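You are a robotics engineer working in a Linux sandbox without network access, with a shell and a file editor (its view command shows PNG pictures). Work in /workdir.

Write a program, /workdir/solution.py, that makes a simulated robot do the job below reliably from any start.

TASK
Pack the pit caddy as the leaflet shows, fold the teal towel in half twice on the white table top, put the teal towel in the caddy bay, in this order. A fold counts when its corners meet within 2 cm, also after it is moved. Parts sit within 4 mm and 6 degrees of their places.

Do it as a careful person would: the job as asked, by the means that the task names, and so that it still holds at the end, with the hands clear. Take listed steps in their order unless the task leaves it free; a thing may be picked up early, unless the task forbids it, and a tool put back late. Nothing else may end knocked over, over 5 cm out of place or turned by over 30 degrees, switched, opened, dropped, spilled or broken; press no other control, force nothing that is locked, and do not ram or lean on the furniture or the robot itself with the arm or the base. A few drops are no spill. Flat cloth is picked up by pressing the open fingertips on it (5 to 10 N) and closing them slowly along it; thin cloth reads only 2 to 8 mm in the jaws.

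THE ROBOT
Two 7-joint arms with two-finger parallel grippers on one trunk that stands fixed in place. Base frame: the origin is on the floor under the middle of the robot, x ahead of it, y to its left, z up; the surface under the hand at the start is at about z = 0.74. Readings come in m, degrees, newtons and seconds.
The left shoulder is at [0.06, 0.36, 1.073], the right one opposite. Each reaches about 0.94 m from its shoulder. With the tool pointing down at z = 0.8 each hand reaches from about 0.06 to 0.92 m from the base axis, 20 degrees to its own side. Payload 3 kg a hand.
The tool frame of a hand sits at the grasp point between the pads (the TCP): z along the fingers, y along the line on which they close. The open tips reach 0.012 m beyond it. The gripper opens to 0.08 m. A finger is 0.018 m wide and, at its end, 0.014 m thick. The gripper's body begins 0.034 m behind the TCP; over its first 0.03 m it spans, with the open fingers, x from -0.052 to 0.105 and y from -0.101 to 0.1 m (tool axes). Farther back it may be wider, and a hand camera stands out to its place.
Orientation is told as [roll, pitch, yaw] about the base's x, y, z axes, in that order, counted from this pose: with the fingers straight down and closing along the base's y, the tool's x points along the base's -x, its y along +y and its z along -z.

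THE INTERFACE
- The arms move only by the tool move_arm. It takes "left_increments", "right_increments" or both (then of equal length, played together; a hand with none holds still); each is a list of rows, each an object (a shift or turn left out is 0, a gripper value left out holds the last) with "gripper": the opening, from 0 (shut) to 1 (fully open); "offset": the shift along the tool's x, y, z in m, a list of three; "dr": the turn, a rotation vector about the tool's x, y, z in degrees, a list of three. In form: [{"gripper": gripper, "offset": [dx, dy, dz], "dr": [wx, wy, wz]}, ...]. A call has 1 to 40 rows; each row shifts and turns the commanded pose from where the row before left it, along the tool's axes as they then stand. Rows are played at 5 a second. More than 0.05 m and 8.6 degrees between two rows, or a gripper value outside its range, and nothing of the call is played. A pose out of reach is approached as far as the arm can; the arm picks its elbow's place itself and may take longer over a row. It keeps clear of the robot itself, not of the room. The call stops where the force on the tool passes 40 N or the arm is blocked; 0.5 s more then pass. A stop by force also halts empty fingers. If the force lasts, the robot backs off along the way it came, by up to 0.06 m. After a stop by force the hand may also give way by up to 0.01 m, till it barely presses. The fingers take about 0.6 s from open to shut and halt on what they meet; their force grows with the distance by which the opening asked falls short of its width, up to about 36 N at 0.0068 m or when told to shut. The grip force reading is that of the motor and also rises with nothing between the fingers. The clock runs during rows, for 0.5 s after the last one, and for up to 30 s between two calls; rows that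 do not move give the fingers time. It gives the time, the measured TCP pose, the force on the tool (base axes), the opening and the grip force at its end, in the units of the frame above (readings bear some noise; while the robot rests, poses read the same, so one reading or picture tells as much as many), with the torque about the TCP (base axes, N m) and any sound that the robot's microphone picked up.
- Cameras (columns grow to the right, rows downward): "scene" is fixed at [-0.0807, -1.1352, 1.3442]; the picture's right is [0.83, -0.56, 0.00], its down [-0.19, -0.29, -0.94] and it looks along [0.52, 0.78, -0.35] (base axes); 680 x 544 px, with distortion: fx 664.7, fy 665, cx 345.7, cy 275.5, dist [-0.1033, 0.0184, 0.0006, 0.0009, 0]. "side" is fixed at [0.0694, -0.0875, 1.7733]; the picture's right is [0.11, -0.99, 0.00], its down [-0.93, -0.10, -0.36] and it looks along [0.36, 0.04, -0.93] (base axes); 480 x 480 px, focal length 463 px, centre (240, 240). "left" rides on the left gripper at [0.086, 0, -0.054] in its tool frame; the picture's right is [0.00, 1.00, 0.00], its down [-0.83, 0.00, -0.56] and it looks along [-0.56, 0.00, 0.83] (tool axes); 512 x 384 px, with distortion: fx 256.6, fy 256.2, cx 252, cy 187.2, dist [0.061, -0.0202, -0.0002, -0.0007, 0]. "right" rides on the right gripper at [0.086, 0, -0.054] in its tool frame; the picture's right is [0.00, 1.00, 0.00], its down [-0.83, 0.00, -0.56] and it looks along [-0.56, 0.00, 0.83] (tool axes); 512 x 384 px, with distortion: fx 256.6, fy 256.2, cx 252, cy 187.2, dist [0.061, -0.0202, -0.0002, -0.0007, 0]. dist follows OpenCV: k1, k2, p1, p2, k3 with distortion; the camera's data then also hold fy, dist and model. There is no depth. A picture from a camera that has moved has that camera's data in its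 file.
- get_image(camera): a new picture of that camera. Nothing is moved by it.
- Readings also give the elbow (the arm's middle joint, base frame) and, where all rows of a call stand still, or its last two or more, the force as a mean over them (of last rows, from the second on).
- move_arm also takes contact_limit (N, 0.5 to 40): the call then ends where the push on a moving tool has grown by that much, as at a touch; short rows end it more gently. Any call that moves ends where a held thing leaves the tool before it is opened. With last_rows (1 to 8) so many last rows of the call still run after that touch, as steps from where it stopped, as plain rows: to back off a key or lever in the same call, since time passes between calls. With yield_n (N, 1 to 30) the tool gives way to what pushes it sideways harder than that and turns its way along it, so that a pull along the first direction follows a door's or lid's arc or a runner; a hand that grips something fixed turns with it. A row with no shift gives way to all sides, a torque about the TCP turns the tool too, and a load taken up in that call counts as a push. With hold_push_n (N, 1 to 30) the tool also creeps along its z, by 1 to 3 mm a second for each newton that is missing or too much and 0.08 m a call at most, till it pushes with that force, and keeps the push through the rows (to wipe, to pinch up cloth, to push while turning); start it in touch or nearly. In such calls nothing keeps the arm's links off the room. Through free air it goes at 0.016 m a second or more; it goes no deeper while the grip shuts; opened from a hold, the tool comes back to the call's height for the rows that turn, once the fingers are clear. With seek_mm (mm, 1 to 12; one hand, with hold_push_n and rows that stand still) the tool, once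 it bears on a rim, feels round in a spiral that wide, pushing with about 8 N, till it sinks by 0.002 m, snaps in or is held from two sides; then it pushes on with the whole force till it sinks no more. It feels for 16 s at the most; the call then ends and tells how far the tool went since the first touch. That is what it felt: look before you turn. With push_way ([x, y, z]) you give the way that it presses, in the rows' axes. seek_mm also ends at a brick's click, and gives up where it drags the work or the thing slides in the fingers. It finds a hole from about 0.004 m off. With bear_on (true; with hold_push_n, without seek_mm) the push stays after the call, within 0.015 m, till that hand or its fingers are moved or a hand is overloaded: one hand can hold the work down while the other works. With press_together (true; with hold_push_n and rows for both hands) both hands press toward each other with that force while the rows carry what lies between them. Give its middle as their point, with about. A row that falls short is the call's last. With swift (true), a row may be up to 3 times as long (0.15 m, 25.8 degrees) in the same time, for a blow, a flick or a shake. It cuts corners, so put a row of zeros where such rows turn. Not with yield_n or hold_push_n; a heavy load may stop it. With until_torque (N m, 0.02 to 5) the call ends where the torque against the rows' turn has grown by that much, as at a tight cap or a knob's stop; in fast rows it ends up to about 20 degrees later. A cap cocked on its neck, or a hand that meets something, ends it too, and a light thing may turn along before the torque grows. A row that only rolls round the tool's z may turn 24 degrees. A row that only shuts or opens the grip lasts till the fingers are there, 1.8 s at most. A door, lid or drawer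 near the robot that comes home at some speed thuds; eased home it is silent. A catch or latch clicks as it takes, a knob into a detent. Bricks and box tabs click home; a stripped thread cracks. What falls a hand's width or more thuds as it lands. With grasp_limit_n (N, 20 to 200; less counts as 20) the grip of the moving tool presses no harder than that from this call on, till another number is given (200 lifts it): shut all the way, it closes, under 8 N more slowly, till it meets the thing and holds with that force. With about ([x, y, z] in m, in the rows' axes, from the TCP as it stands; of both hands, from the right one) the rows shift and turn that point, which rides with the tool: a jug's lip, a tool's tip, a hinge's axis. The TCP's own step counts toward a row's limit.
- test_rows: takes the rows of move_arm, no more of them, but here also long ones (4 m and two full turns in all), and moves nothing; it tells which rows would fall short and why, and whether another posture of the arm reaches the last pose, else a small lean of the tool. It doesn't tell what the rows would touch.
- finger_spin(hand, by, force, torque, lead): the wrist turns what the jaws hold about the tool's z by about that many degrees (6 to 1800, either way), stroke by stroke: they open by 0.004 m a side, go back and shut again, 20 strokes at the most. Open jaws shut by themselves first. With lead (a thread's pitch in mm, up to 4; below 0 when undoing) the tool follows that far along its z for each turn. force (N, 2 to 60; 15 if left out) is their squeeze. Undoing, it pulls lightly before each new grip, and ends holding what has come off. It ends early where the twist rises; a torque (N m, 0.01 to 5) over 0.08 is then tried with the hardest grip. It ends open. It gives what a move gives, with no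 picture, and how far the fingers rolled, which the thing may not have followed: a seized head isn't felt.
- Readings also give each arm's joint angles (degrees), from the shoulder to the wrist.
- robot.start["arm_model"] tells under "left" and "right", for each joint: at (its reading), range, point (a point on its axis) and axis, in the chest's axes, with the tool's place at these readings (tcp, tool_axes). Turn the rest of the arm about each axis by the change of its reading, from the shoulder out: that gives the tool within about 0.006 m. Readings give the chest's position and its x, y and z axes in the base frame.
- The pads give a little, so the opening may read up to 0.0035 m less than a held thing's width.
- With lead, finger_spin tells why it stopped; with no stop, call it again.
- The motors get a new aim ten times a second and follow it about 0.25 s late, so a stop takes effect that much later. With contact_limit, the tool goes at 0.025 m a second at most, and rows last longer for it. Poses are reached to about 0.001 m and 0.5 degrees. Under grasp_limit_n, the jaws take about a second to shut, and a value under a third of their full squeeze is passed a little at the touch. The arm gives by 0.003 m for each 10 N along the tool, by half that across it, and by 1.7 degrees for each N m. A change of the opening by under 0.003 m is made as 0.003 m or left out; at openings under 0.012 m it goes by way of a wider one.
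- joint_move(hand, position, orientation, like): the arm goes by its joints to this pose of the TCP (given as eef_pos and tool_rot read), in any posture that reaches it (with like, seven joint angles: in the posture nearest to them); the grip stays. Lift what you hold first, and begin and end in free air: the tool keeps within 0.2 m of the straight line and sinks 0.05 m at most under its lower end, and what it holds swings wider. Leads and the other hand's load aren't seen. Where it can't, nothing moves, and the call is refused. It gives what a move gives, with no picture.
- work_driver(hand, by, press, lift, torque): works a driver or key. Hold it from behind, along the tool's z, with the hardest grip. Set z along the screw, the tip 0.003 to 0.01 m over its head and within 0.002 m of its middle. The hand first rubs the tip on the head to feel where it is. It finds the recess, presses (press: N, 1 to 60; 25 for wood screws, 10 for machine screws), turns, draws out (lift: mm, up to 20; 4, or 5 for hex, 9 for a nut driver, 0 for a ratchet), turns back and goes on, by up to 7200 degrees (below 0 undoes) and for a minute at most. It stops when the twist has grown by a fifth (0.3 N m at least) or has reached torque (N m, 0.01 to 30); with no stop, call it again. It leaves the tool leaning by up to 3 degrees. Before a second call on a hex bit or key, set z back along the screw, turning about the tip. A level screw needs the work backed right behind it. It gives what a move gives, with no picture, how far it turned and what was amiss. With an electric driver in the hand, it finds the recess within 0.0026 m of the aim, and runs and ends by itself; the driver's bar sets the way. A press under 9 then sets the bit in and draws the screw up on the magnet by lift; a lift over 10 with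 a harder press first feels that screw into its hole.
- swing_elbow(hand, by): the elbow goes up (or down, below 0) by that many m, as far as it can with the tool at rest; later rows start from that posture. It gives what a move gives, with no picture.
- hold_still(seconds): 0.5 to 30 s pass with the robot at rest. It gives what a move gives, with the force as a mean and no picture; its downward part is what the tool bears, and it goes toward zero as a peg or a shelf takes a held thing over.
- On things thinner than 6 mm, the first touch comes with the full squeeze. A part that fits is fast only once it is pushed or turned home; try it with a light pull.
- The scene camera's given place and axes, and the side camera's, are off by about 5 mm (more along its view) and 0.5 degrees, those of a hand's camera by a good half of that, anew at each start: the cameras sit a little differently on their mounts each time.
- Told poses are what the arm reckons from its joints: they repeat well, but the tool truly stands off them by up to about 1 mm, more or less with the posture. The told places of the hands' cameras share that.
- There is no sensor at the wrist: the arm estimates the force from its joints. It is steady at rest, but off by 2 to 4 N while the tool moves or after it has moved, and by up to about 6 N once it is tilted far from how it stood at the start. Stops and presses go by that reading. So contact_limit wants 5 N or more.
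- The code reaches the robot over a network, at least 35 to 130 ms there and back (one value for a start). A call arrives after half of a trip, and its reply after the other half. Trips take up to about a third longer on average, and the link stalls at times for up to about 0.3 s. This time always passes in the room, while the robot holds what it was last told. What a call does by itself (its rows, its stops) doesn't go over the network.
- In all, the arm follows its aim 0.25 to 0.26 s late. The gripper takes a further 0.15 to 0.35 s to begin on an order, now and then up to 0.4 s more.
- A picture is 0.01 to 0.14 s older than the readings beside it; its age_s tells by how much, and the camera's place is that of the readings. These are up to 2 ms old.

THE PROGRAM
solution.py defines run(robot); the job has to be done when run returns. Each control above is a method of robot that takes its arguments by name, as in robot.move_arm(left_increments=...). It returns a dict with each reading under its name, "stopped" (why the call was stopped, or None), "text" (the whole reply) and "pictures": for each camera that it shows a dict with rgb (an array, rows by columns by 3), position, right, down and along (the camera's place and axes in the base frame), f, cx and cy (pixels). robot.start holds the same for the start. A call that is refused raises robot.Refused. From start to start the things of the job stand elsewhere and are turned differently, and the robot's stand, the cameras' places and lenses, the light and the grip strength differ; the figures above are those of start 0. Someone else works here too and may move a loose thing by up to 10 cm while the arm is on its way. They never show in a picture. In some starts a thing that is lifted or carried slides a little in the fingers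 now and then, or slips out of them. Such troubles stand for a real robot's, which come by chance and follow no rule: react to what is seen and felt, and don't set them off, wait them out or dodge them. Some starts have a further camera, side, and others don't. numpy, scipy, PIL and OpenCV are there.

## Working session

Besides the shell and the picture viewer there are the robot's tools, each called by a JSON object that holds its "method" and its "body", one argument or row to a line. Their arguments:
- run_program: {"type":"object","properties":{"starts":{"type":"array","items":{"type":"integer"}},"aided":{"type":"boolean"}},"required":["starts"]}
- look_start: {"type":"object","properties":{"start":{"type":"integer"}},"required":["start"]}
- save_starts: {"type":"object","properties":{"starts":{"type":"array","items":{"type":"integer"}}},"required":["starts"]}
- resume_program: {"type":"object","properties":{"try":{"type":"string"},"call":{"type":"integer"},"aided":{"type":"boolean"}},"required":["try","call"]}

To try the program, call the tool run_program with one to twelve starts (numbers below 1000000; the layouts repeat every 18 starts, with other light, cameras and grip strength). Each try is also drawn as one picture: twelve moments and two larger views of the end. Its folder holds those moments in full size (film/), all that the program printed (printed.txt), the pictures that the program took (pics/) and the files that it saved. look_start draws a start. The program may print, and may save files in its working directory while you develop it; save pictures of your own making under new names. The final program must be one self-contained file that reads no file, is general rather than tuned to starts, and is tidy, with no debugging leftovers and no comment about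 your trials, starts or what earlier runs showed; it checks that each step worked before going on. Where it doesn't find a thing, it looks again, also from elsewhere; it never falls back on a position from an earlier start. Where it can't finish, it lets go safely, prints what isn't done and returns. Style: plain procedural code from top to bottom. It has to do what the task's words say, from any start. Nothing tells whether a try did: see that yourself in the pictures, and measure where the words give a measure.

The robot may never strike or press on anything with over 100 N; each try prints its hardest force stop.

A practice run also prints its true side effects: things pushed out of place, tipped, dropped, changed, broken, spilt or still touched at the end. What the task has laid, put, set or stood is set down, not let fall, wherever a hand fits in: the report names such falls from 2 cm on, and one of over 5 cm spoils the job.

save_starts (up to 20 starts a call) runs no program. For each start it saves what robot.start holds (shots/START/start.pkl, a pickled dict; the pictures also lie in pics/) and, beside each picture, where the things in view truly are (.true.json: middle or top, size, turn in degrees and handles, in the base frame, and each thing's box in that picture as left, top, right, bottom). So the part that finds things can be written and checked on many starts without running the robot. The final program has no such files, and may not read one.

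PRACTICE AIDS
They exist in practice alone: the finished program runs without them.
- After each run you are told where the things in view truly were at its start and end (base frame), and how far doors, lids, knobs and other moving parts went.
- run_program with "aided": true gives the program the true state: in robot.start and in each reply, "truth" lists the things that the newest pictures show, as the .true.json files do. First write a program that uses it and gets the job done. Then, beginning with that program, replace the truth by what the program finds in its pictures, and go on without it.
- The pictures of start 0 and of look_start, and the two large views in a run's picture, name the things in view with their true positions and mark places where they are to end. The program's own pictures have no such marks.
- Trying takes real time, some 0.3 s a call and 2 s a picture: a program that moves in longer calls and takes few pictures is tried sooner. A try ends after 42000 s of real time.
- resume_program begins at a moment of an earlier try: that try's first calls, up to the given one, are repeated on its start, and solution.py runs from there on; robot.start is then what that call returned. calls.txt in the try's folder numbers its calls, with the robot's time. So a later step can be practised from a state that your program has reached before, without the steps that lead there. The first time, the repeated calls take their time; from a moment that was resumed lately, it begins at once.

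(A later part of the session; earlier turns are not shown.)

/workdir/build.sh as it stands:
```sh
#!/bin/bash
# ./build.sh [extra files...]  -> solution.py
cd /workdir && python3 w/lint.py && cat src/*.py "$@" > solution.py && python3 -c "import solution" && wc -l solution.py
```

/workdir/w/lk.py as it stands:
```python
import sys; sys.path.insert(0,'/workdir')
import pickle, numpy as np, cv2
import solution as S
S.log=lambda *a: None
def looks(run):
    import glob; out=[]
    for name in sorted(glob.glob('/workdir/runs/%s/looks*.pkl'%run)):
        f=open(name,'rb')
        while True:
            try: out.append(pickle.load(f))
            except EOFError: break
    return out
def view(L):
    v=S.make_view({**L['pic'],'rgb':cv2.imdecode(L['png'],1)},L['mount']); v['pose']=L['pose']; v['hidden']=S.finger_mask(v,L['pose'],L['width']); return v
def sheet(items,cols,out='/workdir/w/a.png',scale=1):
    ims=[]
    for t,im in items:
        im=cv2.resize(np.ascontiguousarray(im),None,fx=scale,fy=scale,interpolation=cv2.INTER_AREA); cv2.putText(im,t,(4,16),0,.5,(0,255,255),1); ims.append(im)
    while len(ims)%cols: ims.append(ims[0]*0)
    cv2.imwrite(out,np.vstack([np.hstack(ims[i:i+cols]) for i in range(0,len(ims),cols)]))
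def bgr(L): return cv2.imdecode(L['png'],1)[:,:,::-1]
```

{"method": "run_program", "body": {
  "starts": [83,87,88,89,90,91,92,93,95,97,99,102],
  "aided": true
}}

```text
start 83: the program ran to its end; ended at 1704 s after 988 calls; force stops 0; side effects: none; picture: runs/104_start83/film.png
truly, at the start (base frame, m): white dish wheel middle [0.384, 0.012, 0.752], turned 94.0 degrees; white dish wheel middle [0.437, 0.091, 0.752], turned -93.0 degrees; white dish wheel middle [0.514, 0.101, 0.752], turned -94.0 degrees; white dish wheel middle [0.604, 0.095, 0.752], turned -81.0 degrees; red oil bottle middle [0.31, 0.01, 0.784], turned -149.0 degrees; yellow oil bottle middle [0.504, -0.112, 0.784], turned 153.0 degrees; green oil bottle middle [0.474, 0.025, 0.784], turned -156.0 degrees; purple oil bottle middle [0.457, -0.034, 0.784], turned 149.0 degrees; short race pack middle [0.428, -0.099, 0.788], turned 48.0 degrees; short race pack middle [0.661, 0.0, 0.788], turned 100.0 degrees; teal towel middle [0.662, -0.182, 0.76], its own corners [[0.639, -0.18, 0.743], [0.604, -0.267, 0.741], [0.761, -0.153, 0.741], [0.641, -0.077, 0.741]], 23% lying open; white table top top [0.6, -0.15, 0.74], turned -90.0 degrees; caddy bay top [0.408, 0.28, 0.744], turned -90.0 degrees; pit caddy middle [0.46, 0.28, 0.799], turned -90.0 degrees; leaflet middle [0.794, 0.246, 0.873], turned -89.0 degrees; yellow club t-shirt middle [0.475, -0.508, 0.776], its own corners (two of the hem, then the upper outer ends) [[0.396, -0.507, 0.742], [0.468, -0.497, 0.742], [0.522, -0.6, 0.741], [0.42, -0.425, 0.741]], the middle of its top edge [0.556, -0.52, 0.745], 19% lying open
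truly, at the end (base frame, m): white dish wheel middle [0.552, 0.373, 0.781], turned 93.0 degrees; white dish wheel middle [0.553, 0.373, 0.831], turned 156.0 degrees; white dish wheel middle [0.553, 0.372, 0.806], turned -154.0 degrees; white dish wheel middle [0.552, 0.373, 0.756], turned 39.0 degrees; red oil bottle middle [0.527, 0.313, 0.788], turned 143.0 degrees; yellow oil bottle middle [0.579, 0.313, 0.788], turned 93.0 degrees; green oil bottle middle [0.529, 0.183, 0.788], turned -118.0 degrees; purple oil bottle middle [0.581, 0.183, 0.788], turned 110.0 degrees; short race pack middle [0.554, 0.227, 0.792], turned 91.0 degrees; short race pack middle [0.554, 0.269, 0.792], turned 91.0 degrees; teal towel middle [0.401, 0.284, 0.748], its own corners [[0.333, 0.19, 0.752], [0.333, 0.197, 0.75], [0.339, 0.188, 0.756], [0.34, 0.188, 0.751]], 26% lying open; white table top top [0.6, -0.15, 0.74], turned -90.0 degrees; caddy bay top [0.408, 0.284, 0.744], turned -89.0 degrees; yellow club t-shirt middle [0.475, -0.508, 0.776], its own corners (two of the hem, then the upper outer ends) [[0.396, -0.507, 0.742], [0.468, -0.497, 0.742], [0.522, -0.6, 0.741], [0.42, -0.425, 0.741]], the middle of its top edge [0.556, -0.52, 0.745], 19% lying open; pit caddy middle [0.46, 0.284, 0.799], turned -89.0 degrees; folded yellow club t-shirt middle [0.455, -0.785, 0.771], turned -89.0 degrees
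rounds 7 gap 0.012369316876852991
calls 988 looks 178 filled 10

start 87: the program ran to its end; ended at 3507 s after 1943 calls; force stops 0; side effects: none; picture: runs/104_start87/film.png
truly, at the start (base frame, m): white dish wheel middle [0.349, 0.021, 0.752], turned -68.0 degrees; white dish wheel middle [0.391, 0.105, 0.752], turned -88.0 degrees; white dish wheel middle [0.47, 0.091, 0.752], turned -99.0 degrees; white dish wheel middle [0.645, -0.02, 0.752], turned -128.0 degrees; red oil bottle middle [0.37, -0.055, 0.784], turned 104.0 degrees; yellow oil bottle middle [0.457, 0.021, 0.784], turned -141.0 degrees; green oil bottle middle [0.541, 0.007, 0.784], turned 154.0 degrees; purple oil bottle middle [0.434, -0.086, 0.784], turned 13.0 degrees; short race pack middle [0.393, -0.154, 0.788], turned 75.0 degrees; short race pack middle [0.547, -0.099, 0.788], turned -170.0 degrees; teal towel middle [0.71, -0.162, 0.762], its own corners [[0.676, -0.138, 0.741], [0.622, -0.22, 0.745], [0.807, -0.205, 0.741], [0.765, -0.031, 0.744]], 26% lying open; white table top top [0.6, -0.15, 0.74], turned -90.0 degrees; caddy bay top [0.408, 0.28, 0.744], turned -90.0 degrees; pit caddy middle [0.46, 0.28, 0.799], turned -90.0 degrees; leaflet middle [0.732, 0.332, 0.873], turned -93.0 degrees; yellow club t-shirt middle [0.475, -0.508, 0.776], its own corners (two of the hem, then the upper outer ends) [[0.396, -0.507, 0.742], [0.468, -0.497, 0.742], [0.522, -0.6, 0.741], [0.42, -0.425, 0.741]], the middle of its top edge [0.556, -0.52, 0.745], 19% lying open
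truly, at the end (base frame, m): white dish wheel middle [0.554, 0.369, 0.756], turned 21.0 degrees; white dish wheel middle [0.554, 0.369, 0.781], turned 123.0 degrees; white dish wheel middle [0.555, 0.369, 0.806], turned -75.0 degrees; white dish wheel middle [0.554, 0.369, 0.831], turned 2.0 degrees; red oil bottle middle [0.529, 0.308, 0.788], turned 59.0 degrees; yellow oil bottle middle [0.581, 0.308, 0.788], turned 159.0 degrees; green oil bottle middle [0.528, 0.178, 0.788], turned -177.0 degrees; purple oil bottle middle [0.58, 0.178, 0.788], turned -17.0 degrees; short race pack middle [0.554, 0.222, 0.792], turned 90.0 degrees; short race pack middle [0.555, 0.265, 0.792], turned 90.0 degrees; teal towel middle [0.556, -0.267, 0.743], its own corners [[0.321, -0.281, 0.752], [0.458, -0.055, 0.752], [0.789, -0.272, 0.747], [0.659, -0.469, 0.751]], 95% lying open; white table top top [0.6, -0.15, 0.74], turned -90.0 degrees; caddy bay top [0.408, 0.28, 0.744], turned -90.0 degrees; yellow club t-shirt middle [0.475, -0.508, 0.776], its own corners (two of the hem, then the upper outer ends) [[0.396, -0.507, 0.742], [0.468, -0.497, 0.742], [0.522, -0.6, 0.741], [0.42, -0.425, 0.741]], the middle of its top edge [0.556, -0.52, 0.745], 19% lying open; pit caddy middle [0.46, 0.28, 0.799], turned -90.0 degrees; leaflet middle [0.732, 0.332, 0.873], turned -93.0 degrees
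Not done: the towel could not be folded neatly and put in the bay
calls 1943 looks 239 filled 10

start 88: the program ran to its end; ended at 2688 s after 1519 calls; force stops 0; side effects: none; picture: runs/104_start88/film.png
truly, at the start (base frame, m): white dish wheel middle [0.381, 0.164, 0.752], turned 51.0 degrees; white dish wheel middle [0.468, 0.181, 0.752], turned -97.0 degrees; white dish wheel middle [0.568, 0.176, 0.752], turned -163.0 degrees; white dish wheel middle [0.666, 0.168, 0.752], turned 26.0 degrees; red oil bottle middle [0.467, -0.008, 0.784], turned -176.0 degrees; yellow oil bottle middle [0.66, 0.095, 0.784], turned 17.0 degrees; green oil bottle middle [0.604, 0.009, 0.784], turned -75.0 degrees; purple oil bottle middle [0.413, -0.032, 0.784], turned -103.0 degrees; short race pack middle [0.44, 0.075, 0.788], turned 119.0 degrees; short race pack middle [0.525, 0.058, 0.788], turned 79.0 degrees; teal towel middle [0.783, -0.042, 0.767], its own corners [[0.753, 0.011, 0.741], [0.677, -0.084, 0.747], [0.868, -0.072, 0.741], [0.831, 0.07, 0.745]], 19% lying open; white table top top [0.65, -0.05, 0.74], turned -90.0 degrees; caddy bay top [0.458, 0.38, 0.744], turned -90.0 degrees; pit caddy middle [0.51, 0.38, 0.799], turned -90.0 degrees; yellow club t-shirt middle [0.525, -0.408, 0.776], its own corners (two of the hem, then the upper outer ends) [[0.446, -0.408, 0.742], [0.517, -0.397, 0.742], [0.572, -0.5, 0.741], [0.47, -0.325, 0.741]], the middle of its top edge [0.606, -0.42, 0.745], 19% lying open; leaflet middle [0.834, 0.378, 0.873], turned -89.0 degrees
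truly, at the end (base frame, m): white dish wheel middle [0.604, 0.469, 0.756], turned -98.0 degrees; white dish wheel middle [0.604, 0.47, 0.831], turned -106.0 degrees; white dish wheel middle [0.604, 0.469, 0.806], turned -40.0 degrees; white dish wheel middle [0.604, 0.47, 0.781], turned 171.0 degrees; red oil bottle middle [0.578, 0.41, 0.788], turned -113.0 degrees; yellow oil bottle middle [0.63, 0.41, 0.788], turned -44.0 degrees; green oil bottle middle [0.579, 0.279, 0.788], turned -45.0 degrees; purple oil bottle middle [0.63, 0.28, 0.788], turned -132.0 degrees; short race pack middle [0.604, 0.366, 0.792], turned 90.0 degrees; short race pack middle [0.604, 0.324, 0.792], turned 90.0 degrees; teal towel middle [0.622, -0.134, 0.743], its own corners [[0.53, 0.074, 0.741], [0.442, -0.145, 0.741], [0.729, -0.343, 0.741], [0.845, -0.131, 0.741]], 93% lying open; white table top top [0.65, -0.05, 0.74], turned -90.0 degrees; caddy bay top [0.458, 0.381, 0.744], turned -90.0 degrees; yellow club t-shirt middle [0.525, -0.408, 0.776], its own corners (two of the hem, then the upper outer ends) [[0.446, -0.408, 0.742], [0.517, -0.397, 0.742], [0.572, -0.5, 0.741], [0.47, -0.325, 0.741]], the middle of its top edge [0.606, -0.42, 0.745], 19% lying open; pit caddy middle [0.51, 0.382, 0.799], turned -90.0 degrees; folded yellow club t-shirt middle [0.505, -0.685, 0.771], turned -89.0 degrees
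Not done: the towel could not be folded neatly and put in the bay
calls 1519 looks 184 filled 10

start 89: the program ran to its end; ended at 1580 s after 1057 calls; force stops 1, the hardest at 46 N; side effects: none; picture: runs/104_start89/film.png
truly, at the start (base frame, m): white dish wheel middle [0.338, -0.103, 0.752], turned -98.0 degrees; white dish wheel middle [0.427, -0.046, 0.752], turned 83.0 degrees; white dish wheel middle [0.517, -0.024, 0.752], turned 167.0 degrees; white dish wheel middle [0.602, -0.008, 0.752], turned -89.0 degrees; red oil bottle middle [0.373, -0.173, 0.784], turned -54.0 degrees; yellow oil bottle middle [0.469, -0.199, 0.784], turned 148.0 degrees; green oil bottle middle [0.428, -0.145, 0.784], turned 176.0 degrees; purple oil bottle middle [0.528, -0.1, 0.784], turned 113.0 degrees; short race pack middle [0.603, -0.141, 0.788], turned -122.0 degrees; short race pack middle [0.656, -0.075, 0.788], turned -114.0 degrees; teal towel middle [0.743, -0.28, 0.761], its own corners [[0.718, -0.234, 0.741], [0.663, -0.322, 0.742], [0.861, -0.315, 0.741], [0.842, -0.168, 0.741]], 26% lying open; white table top top [0.6, -0.25, 0.74], turned -90.0 degrees; caddy bay top [0.408, 0.18, 0.744], turned -90.0 degrees; leaflet middle [0.793, 0.177, 0.873], turned -91.0 degrees; pit caddy middle [0.46, 0.18, 0.799], turned -90.0 degrees; yellow club t-shirt middle [0.475, -0.608, 0.776], its own corners (two of the hem, then the upper outer ends) [[0.396, -0.607, 0.742], [0.468, -0.597, 0.742], [0.522, -0.7, 0.741], [0.42, -0.525, 0.741]], the middle of its top edge [0.556, -0.62, 0.745], 19% lying open
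truly, at the end (base frame, m): white dish wheel middle [0.554, 0.27, 0.831], turned 63.0 degrees; white dish wheel middle [0.554, 0.27, 0.806], turned -96.0 degrees; white dish wheel middle [0.554, 0.27, 0.756], turned -102.0 degrees; white dish wheel middle [0.554, 0.27, 0.781], turned 93.0 degrees; red oil bottle middle [0.528, 0.21, 0.788], turned -123.0 degrees; yellow oil bottle middle [0.58, 0.21, 0.788], turned 88.0 degrees; green oil bottle middle [0.529, 0.079, 0.788], turned -153.0 degrees; purple oil bottle middle [0.58, 0.08, 0.788], turned 84.0 degrees; short race pack middle [0.555, 0.124, 0.792], turned -89.0 degrees; short race pack middle [0.555, 0.166, 0.792], turned -90.0 degrees; teal towel middle [0.409, 0.184, 0.748], its own corners [[0.477, 0.095, 0.745], [0.475, 0.089, 0.745], [0.471, 0.085, 0.75], [0.469, 0.087, 0.755]], 25% lying open; white table top top [0.6, -0.25, 0.74], turned -90.0 degrees; caddy bay top [0.408, 0.181, 0.744], turned -90.0 degrees; yellow club t-shirt middle [0.475, -0.608, 0.776], its own corners (two of the hem, then the upper outer ends) [[0.396, -0.607, 0.742], [0.468, -0.597, 0.742], [0.522, -0.7, 0.741], [0.42, -0.525, 0.741]], the middle of its top edge [0.556, -0.62, 0.745], 19% lying open; pit caddy middle [0.46, 0.181, 0.799], turned -90.0 degrees
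rounds 10 gap 0.015099668870541514
calls 1057 looks 142 filled 10

start 90: the program ran to its end; ended at 1210 s after 789 calls; force stops 1, the hardest at 40 N; side effects: none; picture: runs/104_start90/film.png
truly, at the start (base frame, m): white dish wheel middle [0.401, -0.104, 0.752], turned -163.0 degrees; white dish wheel middle [0.381, -0.009, 0.752], turned -73.0 degrees; white dish wheel middle [0.522, -0.069, 0.752], turned 60.0 degrees; white dish wheel middle [0.614, -0.023, 0.752], turned -75.0 degrees; red oil bottle middle [0.305, -0.12, 0.784], turned 99.0 degrees; yellow oil bottle middle [0.663, 0.083, 0.784], turned 179.0 degrees; green oil bottle middle [0.4, -0.232, 0.784], turned -148.0 degrees; purple oil bottle middle [0.53, -0.155, 0.784], turned -168.0 degrees; short race pack middle [0.52, -0.224, 0.788], turned -136.0 degrees; short race pack middle [0.629, -0.112, 0.788], turned -123.0 degrees; teal towel middle [0.697, -0.257, 0.759], its own corners [[0.663, -0.213, 0.744], [0.61, -0.301, 0.741], [0.785, -0.3, 0.741], [0.756, -0.135, 0.741]], 24% lying open; white table top top [0.6, -0.25, 0.74], turned -90.0 degrees; caddy bay top [0.408, 0.18, 0.744], turned -90.0 degrees; pit caddy middle [0.46, 0.18, 0.799], turned -90.0 degrees; yellow club t-shirt middle [0.475, -0.608, 0.776], its own corners (two of the hem, then the upper outer ends) [[0.396, -0.607, 0.742], [0.468, -0.597, 0.742], [0.522, -0.7, 0.741], [0.42, -0.525, 0.741]], the middle of its top edge [0.556, -0.62, 0.745], 19% lying open; leaflet middle [0.795, 0.13, 0.873], turned -88.0 degrees
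truly, at the end (base frame, m): white dish wheel middle [0.552, 0.269, 0.806], turned 148.0 degrees; white dish wheel middle [0.552, 0.268, 0.756], turned -123.0 degrees; white dish wheel middle [0.553, 0.269, 0.781], turned -169.0 degrees; white dish wheel middle [0.552, 0.268, 0.831], turned -64.0 degrees; red oil bottle middle [0.526, 0.209, 0.788], turned 39.0 degrees; yellow oil bottle middle [0.579, 0.21, 0.788], turned 119.0 degrees; green oil bottle middle [0.527, 0.079, 0.788], turned -118.0 degrees; purple oil bottle middle [0.579, 0.079, 0.788], turned 163.0 degrees; short race pack middle [0.553, 0.123, 0.792], turned 90.0 degrees; short race pack middle [0.553, 0.165, 0.792], turned -90.0 degrees; teal towel middle [0.408, 0.181, 0.748], its own corners [[0.466, 0.083, 0.746], [0.465, 0.088, 0.745], [0.471, 0.083, 0.748], [0.47, 0.084, 0.746]], 26% lying open; white table top top [0.6, -0.25, 0.74], turned -90.0 degrees; caddy bay top [0.407, 0.18, 0.744], turned -90.0 degrees; yellow club t-shirt middle [0.475, -0.608, 0.776], its own corners (two of the hem, then the upper outer ends) [[0.396, -0.607, 0.742], [0.468, -0.597, 0.742], [0.522, -0.7, 0.741], [0.42, -0.525, 0.741]], the middle of its top edge [0.556, -0.62, 0.745], 19% lying open; pit caddy middle [0.459, 0.18, 0.799], turned -90.0 degrees
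rounds 9 gap 0.008366600265340715
calls 789 looks 122 filled 10

start 91: the program ran to its end; ended at 2122 s after 1307 calls; force stops 0; side effects: none; picture: runs/104_start91/film.png
truly, at the start (base frame, m): white dish wheel middle [0.515, -0.218, 0.752], turned -180.0 degrees; white dish wheel middle [0.469, -0.124, 0.752], turned 89.0 degrees; white dish wheel middle [0.521, -0.01, 0.752], turned -90.0 degrees; white dish wheel middle [0.652, -0.022, 0.752], turned -81.0 degrees; red oil bottle middle [0.382, -0.054, 0.784], turned -61.0 degrees; yellow oil bottle middle [0.382, -0.173, 0.784], turned -147.0 degrees; green oil bottle middle [0.448, 0.005, 0.784], turned -86.0 degrees; purple oil bottle middle [0.561, -0.124, 0.784], turned -164.0 degrees; short race pack middle [0.573, -0.071, 0.788], turned -86.0 degrees; short race pack middle [0.631, -0.129, 0.788], turned -75.0 degrees; teal towel middle [0.695, -0.261, 0.761], its own corners [[0.682, -0.237, 0.748], [0.612, -0.302, 0.741], [0.819, -0.304, 0.741], [0.729, -0.177, 0.741]], 24% lying open; white table top top [0.6, -0.25, 0.74], turned -90.0 degrees; caddy bay top [0.408, 0.18, 0.744], turned -90.0 degrees; leaflet middle [0.811, 0.11, 0.873], turned -89.0 degrees; pit caddy middle [0.46, 0.18, 0.799], turned -90.0 degrees; yellow club t-shirt middle [0.475, -0.608, 0.776], its own corners (two of the hem, then the upper outer ends) [[0.396, -0.607, 0.742], [0.468, -0.597, 0.742], [0.522, -0.7, 0.741], [0.42, -0.525, 0.741]], the middle of its top edge [0.556, -0.62, 0.745], 19% lying open
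truly, at the end (base frame, m): white dish wheel middle [0.553, 0.269, 0.756], turned -140.0 degrees; white dish wheel middle [0.553, 0.269, 0.806], turned -91.0 degrees; white dish wheel middle [0.554, 0.269, 0.781], turned -109.0 degrees; white dish wheel middle [0.553, 0.269, 0.831], turned 128.0 degrees; red oil bottle middle [0.527, 0.209, 0.788], turned -131.0 degrees; yellow oil bottle middle [0.58, 0.21, 0.788], turned 153.0 degrees; green oil bottle middle [0.528, 0.079, 0.788], turned -52.0 degrees; purple oil bottle middle [0.58, 0.079, 0.788], turned 166.0 degrees; short race pack middle [0.553, 0.166, 0.792], turned -90.0 degrees; short race pack middle [0.553, 0.123, 0.792], turned 90.0 degrees; teal towel middle [0.409, 0.185, 0.748], its own corners [[0.474, 0.096, 0.747], [0.466, 0.085, 0.751], [0.476, 0.088, 0.752], [0.463, 0.097, 0.766]], 26% lying open; white table top top [0.6, -0.25, 0.74], turned -90.0 degrees; caddy bay top [0.408, 0.181, 0.744], turned -90.0 degrees; yellow club t-shirt middle [0.475, -0.608, 0.776], its own corners (two of the hem, then the upper outer ends) [[0.396, -0.607, 0.742], [0.468, -0.597, 0.742], [0.522, -0.7, 0.741], [0.42, -0.525, 0.741]], the middle of its top edge [0.556, -0.62, 0.745], 19% lying open; pit caddy middle [0.46, 0.181, 0.799], turned -90.0 degrees
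rounds 15 gap 0.021977260975835904
calls 1307 looks 179 filled 10

start 92: the program ran to its end; ended at 1159 s after 823 calls; force stops 1, the hardest at 40 N; side effects: none; picture: runs/104_start92/film.png
truly, at the start (base frame, m): white dish wheel middle [0.253, -0.037, 0.752], turned -6.0 degrees; white dish wheel middle [0.348, 0.006, 0.752], turned -29.0 degrees; white dish wheel middle [0.458, 0.005, 0.752], turned -83.0 degrees; white dish wheel middle [0.624, -0.045, 0.752], turned -88.0 degrees; red oil bottle middle [0.318, -0.191, 0.784], turned 82.0 degrees; yellow oil bottle middle [0.515, -0.079, 0.784], turned -96.0 degrees; green oil bottle middle [0.353, -0.1, 0.784], turned -170.0 degrees; purple oil bottle middle [0.503, -0.134, 0.784], turned -153.0 degrees; short race pack middle [0.44, -0.071, 0.788], turned -86.0 degrees; short race pack middle [0.593, -0.112, 0.788], turned -96.0 degrees; teal towel middle [0.676, -0.183, 0.762], its own corners [[0.64, -0.148, 0.741], [0.561, -0.23, 0.743], [0.774, -0.243, 0.741], [0.74, -0.05, 0.741]], 28% lying open; white table top top [0.55, -0.2, 0.74], turned -90.0 degrees; caddy bay top [0.358, 0.23, 0.744], turned -90.0 degrees; leaflet middle [0.717, 0.21, 0.873], turned -89.0 degrees; pit caddy middle [0.41, 0.23, 0.799], turned -90.0 degrees; yellow club t-shirt middle [0.425, -0.558, 0.776], its own corners (two of the hem, then the upper outer ends) [[0.346, -0.557, 0.742], [0.418, -0.547, 0.742], [0.472, -0.65, 0.741], [0.37, -0.475, 0.741]], the middle of its top edge [0.506, -0.57, 0.745], 19% lying open
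truly, at the end (base frame, m): white dish wheel middle [0.504, 0.318, 0.781], turned 64.0 degrees; white dish wheel middle [0.504, 0.317, 0.806], turned 142.0 degrees; white dish wheel middle [0.504, 0.318, 0.756], turned 127.0 degrees; white dish wheel middle [0.503, 0.318, 0.831], turned 71.0 degrees; red oil bottle middle [0.478, 0.258, 0.788], turned 22.0 degrees; yellow oil bottle middle [0.529, 0.258, 0.788], turned -107.0 degrees; green oil bottle middle [0.478, 0.128, 0.788], turned -140.0 degrees; purple oil bottle middle [0.53, 0.128, 0.788], turned 178.0 degrees; short race pack middle [0.503, 0.172, 0.792], turned -90.0 degrees; short race pack middle [0.503, 0.214, 0.792], turned -90.0 degrees; teal towel middle [0.354, 0.23, 0.747], its own corners [[0.292, 0.132, 0.75], [0.292, 0.132, 0.748], [0.291, 0.132, 0.746], [0.288, 0.139, 0.745]], 27% lying open; white table top top [0.55, -0.2, 0.74], turned -90.0 degrees; caddy bay top [0.358, 0.23, 0.744], turned -90.0 degrees; yellow club t-shirt middle [0.425, -0.558, 0.776], its own corners (two of the hem, then the upper outer ends) [[0.346, -0.557, 0.742], [0.418, -0.547, 0.742], [0.472, -0.65, 0.741], [0.37, -0.475, 0.741]], the middle of its top edge [0.506, -0.57, 0.745], 19% lying open; pit caddy middle [0.41, 0.23, 0.799], turned -90.0 degrees; leaflet middle [0.717, 0.21, 0.873], turned -89.0 degrees
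rounds 5 gap 0.009486832980505146
calls 823 looks 141 filled 10

start 93: the program ran to its end; ended at 2916 s after 1577 calls; force stops 0; side effects: none; picture: runs/104_start93/film.png
truly, at the start (base frame, m): white dish wheel middle [0.324, 0.259, 0.752], turned 71.0 degrees; white dish wheel middle [0.341, 0.036, 0.752], turned -105.0 degrees; white dish wheel middle [0.495, 0.265, 0.752], turned -89.0 degrees; white dish wheel middle [0.536, 0.076, 0.752], turned 88.0 degrees; red oil bottle middle [0.393, 0.187, 0.784], turned -41.0 degrees; yellow oil bottle middle [0.658, 0.223, 0.784], turned -70.0 degrees; green oil bottle middle [0.428, 0.277, 0.784], turned 68.0 degrees; purple oil bottle middle [0.583, 0.223, 0.784], turned -142.0 degrees; short race pack middle [0.647, 0.335, 0.788], turned -14.0 degrees; short race pack middle [0.46, 0.141, 0.788], turned -29.0 degrees; teal towel middle [0.721, 0.013, 0.76], its own corners [[0.698, 0.044, 0.741], [0.654, -0.048, 0.741], [0.838, -0.044, 0.741], [0.827, 0.133, 0.741]], 29% lying open; white table top top [0.6, 0.05, 0.74], turned -90.0 degrees; caddy bay top [0.408, 0.48, 0.744], turned -90.0 degrees; pit caddy middle [0.46, 0.48, 0.799], turned -90.0 degrees; leaflet middle [0.802, 0.409, 0.873], turned -86.0 degrees; yellow club t-shirt middle [0.475, -0.308, 0.776], its own corners (two of the hem, then the upper outer ends) [[0.396, -0.308, 0.742], [0.467, -0.297, 0.742], [0.522, -0.4, 0.741], [0.42, -0.225, 0.741]], the middle of its top edge [0.556, -0.32, 0.745], 19% lying open
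truly, at the end (base frame, m): white dish wheel middle [0.553, 0.568, 0.831], turned 91.0 degrees; white dish wheel middle [0.552, 0.568, 0.781], turned -135.0 degrees; white dish wheel middle [0.553, 0.568, 0.806], turned -128.0 degrees; white dish wheel middle [0.553, 0.569, 0.756], turned -1.0 degrees; red oil bottle middle [0.527, 0.508, 0.788], turned 20.0 degrees; yellow oil bottle middle [0.579, 0.509, 0.788], turned -130.0 degrees; green oil bottle middle [0.528, 0.378, 0.788], turned 99.0 degrees; purple oil bottle middle [0.579, 0.379, 0.788], turned -172.0 degrees; short race pack middle [0.553, 0.465, 0.792], turned -90.0 degrees; short race pack middle [0.553, 0.422, 0.792], turned -90.0 degrees; teal towel middle [0.498, 0.033, 0.743], its own corners [[0.489, -0.172, 0.741], [0.487, -0.174, 0.741], [0.617, 0.2, 0.747], [0.614, 0.184, 0.77]], 50% lying open; white table top top [0.6, 0.05, 0.74], turned -90.0 degrees; caddy bay top [0.407, 0.48, 0.744], turned -90.0 degrees; folded yellow club t-shirt middle [0.455, -0.585, 0.771], turned -89.0 degrees; pit caddy middle [0.459, 0.48, 0.799], turned -90.0 degrees; folded yellow club t-shirt middle [0.465, -0.581, 0.75], turned -91.0 degrees
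Not done: the towel could not be folded neatly and put in the bay
calls 1577 looks 182 filled 10

start 95: the program ran to its end; ended at 2028 s after 1283 calls; force stops 0; side effects: none; picture: runs/104_start95/film.png
truly, at the start (base frame, m): white dish wheel middle [0.367, -0.01, 0.752], turned 130.0 degrees; white dish wheel middle [0.511, -0.106, 0.752], turned 11.0 degrees; white dish wheel middle [0.484, -0.005, 0.752], turned -86.0 degrees; white dish wheel middle [0.61, -0.01, 0.752], turned -99.0 degrees; red oil bottle middle [0.33, -0.081, 0.784], turned -6.0 degrees; yellow oil bottle middle [0.411, -0.24, 0.784], turned -91.0 degrees; green oil bottle middle [0.385, -0.092, 0.784], turned 16.0 degrees; purple oil bottle middle [0.41, -0.149, 0.784], turned -67.0 degrees; short race pack middle [0.598, -0.155, 0.788], turned -149.0 degrees; short race pack middle [0.639, -0.087, 0.788], turned -100.0 degrees; teal towel middle [0.742, -0.288, 0.76], its own corners [[0.724, -0.264, 0.749], [0.644, -0.312, 0.741], [0.836, -0.367, 0.741], [0.815, -0.204, 0.742]], 23% lying open; white table top top [0.6, -0.25, 0.74], turned -90.0 degrees; caddy bay top [0.408, 0.18, 0.744], turned -90.0 degrees; leaflet middle [0.805, 0.114, 0.873], turned -91.0 degrees; pit caddy middle [0.46, 0.18, 0.799], turned -90.0 degrees; yellow club t-shirt middle [0.475, -0.608, 0.776], its own corners (two of the hem, then the upper outer ends) [[0.396, -0.607, 0.742], [0.468, -0.597, 0.742], [0.522, -0.7, 0.741], [0.42, -0.525, 0.741]], the middle of its top edge [0.556, -0.62, 0.745], 19% lying open
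truly, at the end (base frame, m): white dish wheel middle [0.553, 0.269, 0.831], turned 130.0 degrees; white dish wheel middle [0.553, 0.269, 0.781], turned 112.0 degrees; white dish wheel middle [0.552, 0.269, 0.756], turned -76.0 degrees; white dish wheel middle [0.552, 0.269, 0.806], turned -179.0 degrees; red oil bottle middle [0.527, 0.209, 0.788], turned -76.0 degrees; yellow oil bottle middle [0.579, 0.21, 0.788], turned -150.0 degrees; green oil bottle middle [0.528, 0.079, 0.788], turned 44.0 degrees; purple oil bottle middle [0.579, 0.079, 0.788], turned -97.0 degrees; short race pack middle [0.553, 0.123, 0.792], turned 90.0 degrees; short race pack middle [0.553, 0.165, 0.792], turned -90.0 degrees; teal towel middle [0.408, 0.184, 0.748], its own corners [[0.462, 0.086, 0.747], [0.467, 0.092, 0.746], [0.475, 0.087, 0.758], [0.474, 0.087, 0.755]], 25% lying open; white table top top [0.6, -0.25, 0.74], turned -90.0 degrees; caddy bay top [0.407, 0.181, 0.744], turned -90.0 degrees; yellow club t-shirt middle [0.475, -0.608, 0.776], its own corners (two of the hem, then the upper outer ends) [[0.396, -0.607, 0.742], [0.468, -0.597, 0.742], [0.522, -0.7, 0.741], [0.42, -0.525, 0.741]], the middle of its top edge [0.556, -0.62, 0.745], 19% lying open; pit caddy middle [0.459, 0.181, 0.799], turned -90.0 degrees
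rounds 16 gap 0.01705872210923195
calls 1283 looks 160 filled 10

start 97: the program ran to its end; ended at 2847 s after 1575 calls; force stops 1, the hardest at 40 N; side effects: none; picture: runs/104_start97/film.png
truly, at the start (base frame, m): white dish wheel middle [0.388, -0.04, 0.752], turned -7.0 degrees; white dish wheel middle [0.509, 0.066, 0.752], turned -89.0 degrees; white dish wheel middle [0.515, 0.143, 0.752], turned -90.0 degrees; white dish wheel middle [0.645, 0.116, 0.752], turned -108.0 degrees; red oil bottle middle [0.329, 0.058, 0.784], turned -132.0 degrees; yellow oil bottle middle [0.411, 0.067, 0.784], turned -82.0 degrees; green oil bottle middle [0.318, -0.052, 0.784], turned 125.0 degrees; purple oil bottle middle [0.359, 0.16, 0.784], turned 107.0 degrees; short race pack middle [0.537, -0.004, 0.788], turned -1.0 degrees; short race pack middle [0.632, 0.034, 0.788], turned -63.0 degrees; teal towel middle [0.69, -0.136, 0.759], its own corners [[0.665, -0.106, 0.741], [0.63, -0.191, 0.741], [0.811, -0.176, 0.741], [0.748, 0.0, 0.741]], 27% lying open; white table top top [0.6, -0.1, 0.74], turned -90.0 degrees; caddy bay top [0.408, 0.33, 0.744], turned -90.0 degrees; leaflet middle [0.798, 0.327, 0.873], turned -89.0 degrees; pit caddy middle [0.46, 0.33, 0.799], turned -90.0 degrees
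truly, at the end (base frame, m): white dish wheel middle [0.553, 0.419, 0.781], turned -17.0 degrees; white dish wheel middle [0.553, 0.418, 0.806], turned 91.0 degrees; white dish wheel middle [0.553, 0.418, 0.831], turned 159.0 degrees; white dish wheel middle [0.553, 0.419, 0.756], turned 12.0 degrees; red oil bottle middle [0.527, 0.359, 0.788], turned 158.0 degrees; yellow oil bottle middle [0.58, 0.359, 0.788], turned -141.0 degrees; green oil bottle middle [0.528, 0.229, 0.788], turned 153.0 degrees; purple oil bottle middle [0.579, 0.228, 0.788], turned 77.0 degrees; short race pack middle [0.553, 0.314, 0.792], turned -90.0 degrees; short race pack middle [0.553, 0.272, 0.792], turned -90.0 degrees; teal towel middle [0.567, -0.143, 0.742], its own corners [[0.764, -0.121, 0.741], [0.68, -0.328, 0.742], [0.345, -0.13, 0.741], [0.464, 0.063, 0.744]], 91% lying open; white table top top [0.6, -0.1, 0.74], turned -90.0 degrees; caddy bay top [0.407, 0.33, 0.744], turned -90.0 degrees; yellow club t-shirt middle [0.475, -0.458, 0.776], its own corners (two of the hem, then the upper outer ends) [[0.396, -0.457, 0.742], [0.468, -0.447, 0.742], [0.522, -0.55, 0.741], [0.42, -0.375, 0.741]], the middle of its top edge [0.556, -0.47, 0.745], 19% lying open; pit caddy middle [0.459, 0.33, 0.799], turned -90.0 degrees; folded yellow club t-shirt middle [0.455, -0.735, 0.771], turned -89.0 degrees
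Not done: the towel could not be folded neatly and put in the bay
calls 1575 looks 178 filled 10

start 99: the program ran to its end; ended at 2717 s after 1471 calls; force stops 1, the hardest at 62 N; side effects: none; picture: runs/104_start99/film.png
truly, at the start (base frame, m): white dish wheel middle [0.271, 0.147, 0.752], turned -86.0 degrees; white dish wheel middle [0.394, 0.13, 0.752], turned -109.0 degrees; white dish wheel middle [0.595, 0.062, 0.752], turned -1.0 degrees; white dish wheel middle [0.485, 0.068, 0.752], turned -14.0 degrees; red oil bottle middle [0.324, 0.05, 0.784], turned 107.0 degrees; yellow oil bottle middle [0.343, -0.082, 0.784], turned -135.0 degrees; green oil bottle middle [0.599, 0.227, 0.784], turned -31.0 degrees; purple oil bottle middle [0.398, 0.052, 0.784], turned -70.0 degrees; short race pack middle [0.519, -0.044, 0.788], turned -52.0 degrees; short race pack middle [0.424, -0.026, 0.788], turned -128.0 degrees; teal towel middle [0.687, -0.143, 0.761], its own corners [[0.659, -0.113, 0.741], [0.605, -0.196, 0.743], [0.79, -0.18, 0.741], [0.752, -0.027, 0.754]], 25% lying open; white table top top [0.55, -0.1, 0.74], turned -90.0 degrees; caddy bay top [0.358, 0.33, 0.744], turned -90.0 degrees; leaflet middle [0.736, 0.327, 0.873], turned -90.0 degrees; pit caddy middle [0.41, 0.33, 0.799], turned -90.0 degrees
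truly, at the end (base frame, m): white dish wheel middle [0.505, 0.417, 0.831], turned -96.0 degrees; white dish wheel middle [0.505, 0.417, 0.806], turned 111.0 degrees; white dish wheel middle [0.505, 0.417, 0.781], turned 139.0 degrees; white dish wheel middle [0.505, 0.417, 0.756], turned -144.0 degrees; red oil bottle middle [0.479, 0.357, 0.788], turned 167.0 degrees; yellow oil bottle middle [0.53, 0.358, 0.788], turned 166.0 degrees; green oil bottle middle [0.478, 0.227, 0.788], turned 0.0 degrees; purple oil bottle middle [0.53, 0.228, 0.788], turned -100.0 degrees; short race pack middle [0.504, 0.272, 0.792], turned -90.0 degrees; short race pack middle [0.505, 0.313, 0.792], turned -90.0 degrees; teal towel middle [0.568, -0.153, 0.742], its own corners [[0.69, -0.359, 0.75], [0.798, -0.107, 0.746], [0.451, 0.054, 0.751], [0.339, -0.186, 0.757]], 98% lying open; white table top top [0.55, -0.1, 0.74], turned -90.0 degrees; caddy bay top [0.358, 0.33, 0.744], turned -90.0 degrees; yellow club t-shirt middle [0.425, -0.458, 0.776], its own corners (two of the hem, then the upper outer ends) [[0.346, -0.458, 0.742], [0.417, -0.447, 0.742], [0.472, -0.55, 0.741], [0.37, -0.375, 0.741]], the middle of its top edge [0.506, -0.47, 0.745], 19% lying open; pit caddy middle [0.41, 0.33, 0.799], turned -90.0 degrees; folded yellow club t-shirt middle [0.405, -0.735, 0.771], turned -89.0 degrees
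Not done: the towel could not be folded neatly and put in the bay
calls 1471 looks 187 filled 10

start 102: the program ran to its end; ended at 982 s after 696 calls; force stops 2, the hardest at 53 N; side effects: none; picture: runs/104_start102/film.png
truly, at the start (base frame, m): white dish wheel middle [0.276, 0.047, 0.752], turned 35.0 degrees; white dish wheel middle [0.362, -0.075, 0.752], turned 121.0 degrees; white dish wheel middle [0.446, 0.041, 0.752], turned -4.0 degrees; white dish wheel middle [0.55, 0.048, 0.752], turned -94.0 degrees; red oil bottle middle [0.302, -0.156, 0.784], turned 13.0 degrees; yellow oil bottle middle [0.452, -0.126, 0.784], turned 164.0 degrees; green oil bottle middle [0.625, 0.068, 0.784], turned -124.0 degrees; purple oil bottle middle [0.571, -0.077, 0.784], turned 77.0 degrees; short race pack middle [0.372, 0.017, 0.788], turned -133.0 degrees; short race pack middle [0.546, -0.022, 0.788], turned -104.0 degrees; teal towel middle [0.707, -0.195, 0.759], its own corners [[0.666, -0.142, 0.741], [0.6, -0.239, 0.741], [0.827, -0.268, 0.741], [0.763, -0.109, 0.741]], 26% lying open; white table top top [0.55, -0.2, 0.74], turned -90.0 degrees; caddy bay top [0.358, 0.23, 0.744], turned -90.0 degrees; leaflet middle [0.767, 0.206, 0.873], turned -90.0 degrees; pit caddy middle [0.41, 0.23, 0.799], turned -90.0 degrees; yellow club t-shirt middle [0.425, -0.558, 0.776], its own corners (two of the hem, then the upper outer ends) [[0.346, -0.558, 0.742], [0.417, -0.547, 0.742], [0.472, -0.65, 0.741], [0.37, -0.475, 0.741]], the middle of its top edge [0.506, -0.57, 0.745], 19% lying open
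truly, at the end (base frame, m): white dish wheel middle [0.504, 0.317, 0.756], turned 93.0 degrees; white dish wheel middle [0.503, 0.318, 0.831], turned -128.0 degrees; white dish wheel middle [0.504, 0.317, 0.806], turned -1.0 degrees; white dish wheel middle [0.503, 0.318, 0.781], turned -34.0 degrees; red oil bottle middle [0.477, 0.258, 0.788], turned -47.0 degrees; yellow oil bottle middle [0.53, 0.258, 0.788], turned 104.0 degrees; green oil bottle middle [0.478, 0.128, 0.788], turned -94.0 degrees; purple oil bottle middle [0.529, 0.128, 0.788], turned 47.0 degrees; short race pack middle [0.503, 0.214, 0.792], turned -90.0 degrees; short race pack middle [0.503, 0.172, 0.792], turned -90.0 degrees; teal towel middle [0.352, 0.231, 0.748], its own corners [[0.289, 0.136, 0.746], [0.287, 0.141, 0.745], [0.286, 0.137, 0.748], [0.29, 0.134, 0.748]], 26% lying open; white table top top [0.55, -0.2, 0.74], turned -90.0 degrees; caddy bay top [0.358, 0.23, 0.744], turned -90.0 degrees; yellow club t-shirt middle [0.425, -0.558, 0.776], its own corners (two of the hem, then the upper outer ends) [[0.346, -0.558, 0.742], [0.417, -0.547, 0.742], [0.472, -0.65, 0.741], [0.37, -0.475, 0.741]], the middle of its top edge [0.506, -0.57, 0.745], 19% lying open; pit caddy middle [0.41, 0.23, 0.799], turned -90.0 degrees; folded yellow club t-shirt middle [0.405, -0.835, 0.771], turned -89.0 degrees
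rounds 5 gap 0.008185352771872434
calls 696 looks 121 filled 10
```

```bash
cd /workdir/w; python3 seq.py 104; (cd ..; ./build.sh >/dev/null); python3 t70.py 104
```

```text
04_start102 . one 30 h 31 S+-++ h F(7,7) Xr[3.6,4.9] T13 T10 B8 | DONE
104_start83 . 34 29 S++++ 31 S++++ h 33 S++++ h 37 S++++ h F(27,11)n++(11,9) Xr[4.3,4.7] T25 T24 B12 | DONE
104_start87 . 33 22 33 S++++ h 33 S++++ h F(5,53)n+(12,50) Xl[3.2,4.4] T53 T52n | 15 35 S++++ h 35 S++++ h F(43,41)n++(46,42)n 35 39 35 S++++ h F(15,3)+(12,2) Xl[3.6,4.4] T26 T22n | one 35 35 S++++ 35 S++++ h 32 S++++ h 37 S++++ h 38 S+++ h 35 S+++ h 35 S++++ h 35 S++++ h 35
104_start88 . one 34 S++++ 34 S++++ h F(55,18)n++(54,18) Xr[4.8,7.5] T58 | 14 33 18 S++++ 37 S++++ h F(22,31)++(29,29) Xr[3.4,3.4] T30 | one 32 38 20 S++++ 21 S++++ 24 S++ h F(13,18) Xr[4.4,4.8] T50 | 14 34 45 21 S++++ 24 29 S+++ h 34
104_start89 . one one 28 30 23 S++++ 30 S++++ 35 S++++ 34 S++++ h F(9,5)n+(8,5) Xl[4.0,4.4] T17 T15 B15 | DONE
104_start90 . one one 37 27 20 39 35 S++++ h F(5,4)+(6,6) Xl[3.2,5.0] T20 T15 B8 | DONE
104_start91 . one 42 18 28 29 S++++ 35 S++++ h F(11,15) Xr[3.2,4.0] T29 T25n | one l 21 35 h 35 S++++ h F(2,21) Xl[3.4,4.0] T25 T23 B22 | DONE
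104_start92 . one 36 h 35 S++++ h F(10,7) Xr[2.9,3.8] T19 T18 B9 | DONE
104_start93 . one 29 16 S++++ 36 S+++ h F(8,10) Xl[4.0,4.7] T17 | one 44 21 30 S++++ one 40 20 27 28 23 S++++ 22 S++++ 32 S++++ h 38 S++++ h 33 S++-+ h F(18,52)n++(10,49)n 38 19 31 S++++ 38 S++++ h F
104_start95 . one 36 30 S++++ h F(34,20) Xl[2.7,80.0] giveup 34 34 45 23 S++++ 31 S++++ h F(43,6) Xl[2.6,80.0] giveup 34 34 S+++ h F(9,24)+(8,8) Xl[5.6,5.5] T22 T21 B17 | DONE
104_start97 . 28 22 one 33 32 S++++ h F giveup(32,268) 22 S++-+ h 25 S++++ 34 S++++ h 36 S++++ h F(36,4)n+(26,11)n 37 S+++ h F(30,3)n+(28,7)n 36 36 h 34 35 h 42 32 31 23 30 S++++ 33 S++++ 32 S++++ h 34 S++++ 36
104_start99 . 24 32 44 22 34 S+++ h F(16,9)+(8,9) Xl[3.0,5.1] giveup 16 29 30 33 S+-++ h F(20,8)+(26,9) Xr[3.9,4.3] T12 T13 B19n | one 38 h 35 S+++ h F(10,34)n+(11,22) Xl[3.2,5.3] T32 T28n | 16 13 28 22 30 S++++ 34 S+++ h F(19,15)+(18,15)n 38
104_start102  - - fct OK>OK F:-
104_start83  - - ->- fc>c fc>fc OK>OK F:->-
104_start87  - - - fc>c c>OK F:->- F:- - ->fc OK>OK F:->- - - OK>OK F:->- F:- - - fc>- f>f f>f f>f f>f f>f f>f f>f
104_start88  - - ->- OK>OK F:->- F:- - - ->- OK>OK F:->- F:- - - - ->- ->- OK>OK F:- F:- - - - ->- - ->t
104_start89  - - - - - ->- ->- ->- OK>OK F:->-
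104_start90  - - - - - - - c>OK F:->-
104_start91  - - - - - ->- OK>OK F:- F:- - - - fct OK>OK F:-
104_start92  - - f ->OK F:-
104_start93  - - - ->- OK>OK F:- F:- - - - ->- - - - - - ->- ->- fc>c c>c fc>OK F:->- - - ->- f>OK
104_start95  - - - OK>OK F:- - - - ->- OK>OK F:- - OK>OK F:->-
104_start97  - - - - - OK>- ct>ct ->- c>c OK>OK F:->- OK>OK F:->- - fct - fct - - - - ->- ->- ->t ->-
104_start99  - - - - - c>OK F:->- - - - OK>OK F:->- F:- - fct OK>OK F:->- F:- - - - - ->- OK>OK F:->-
```

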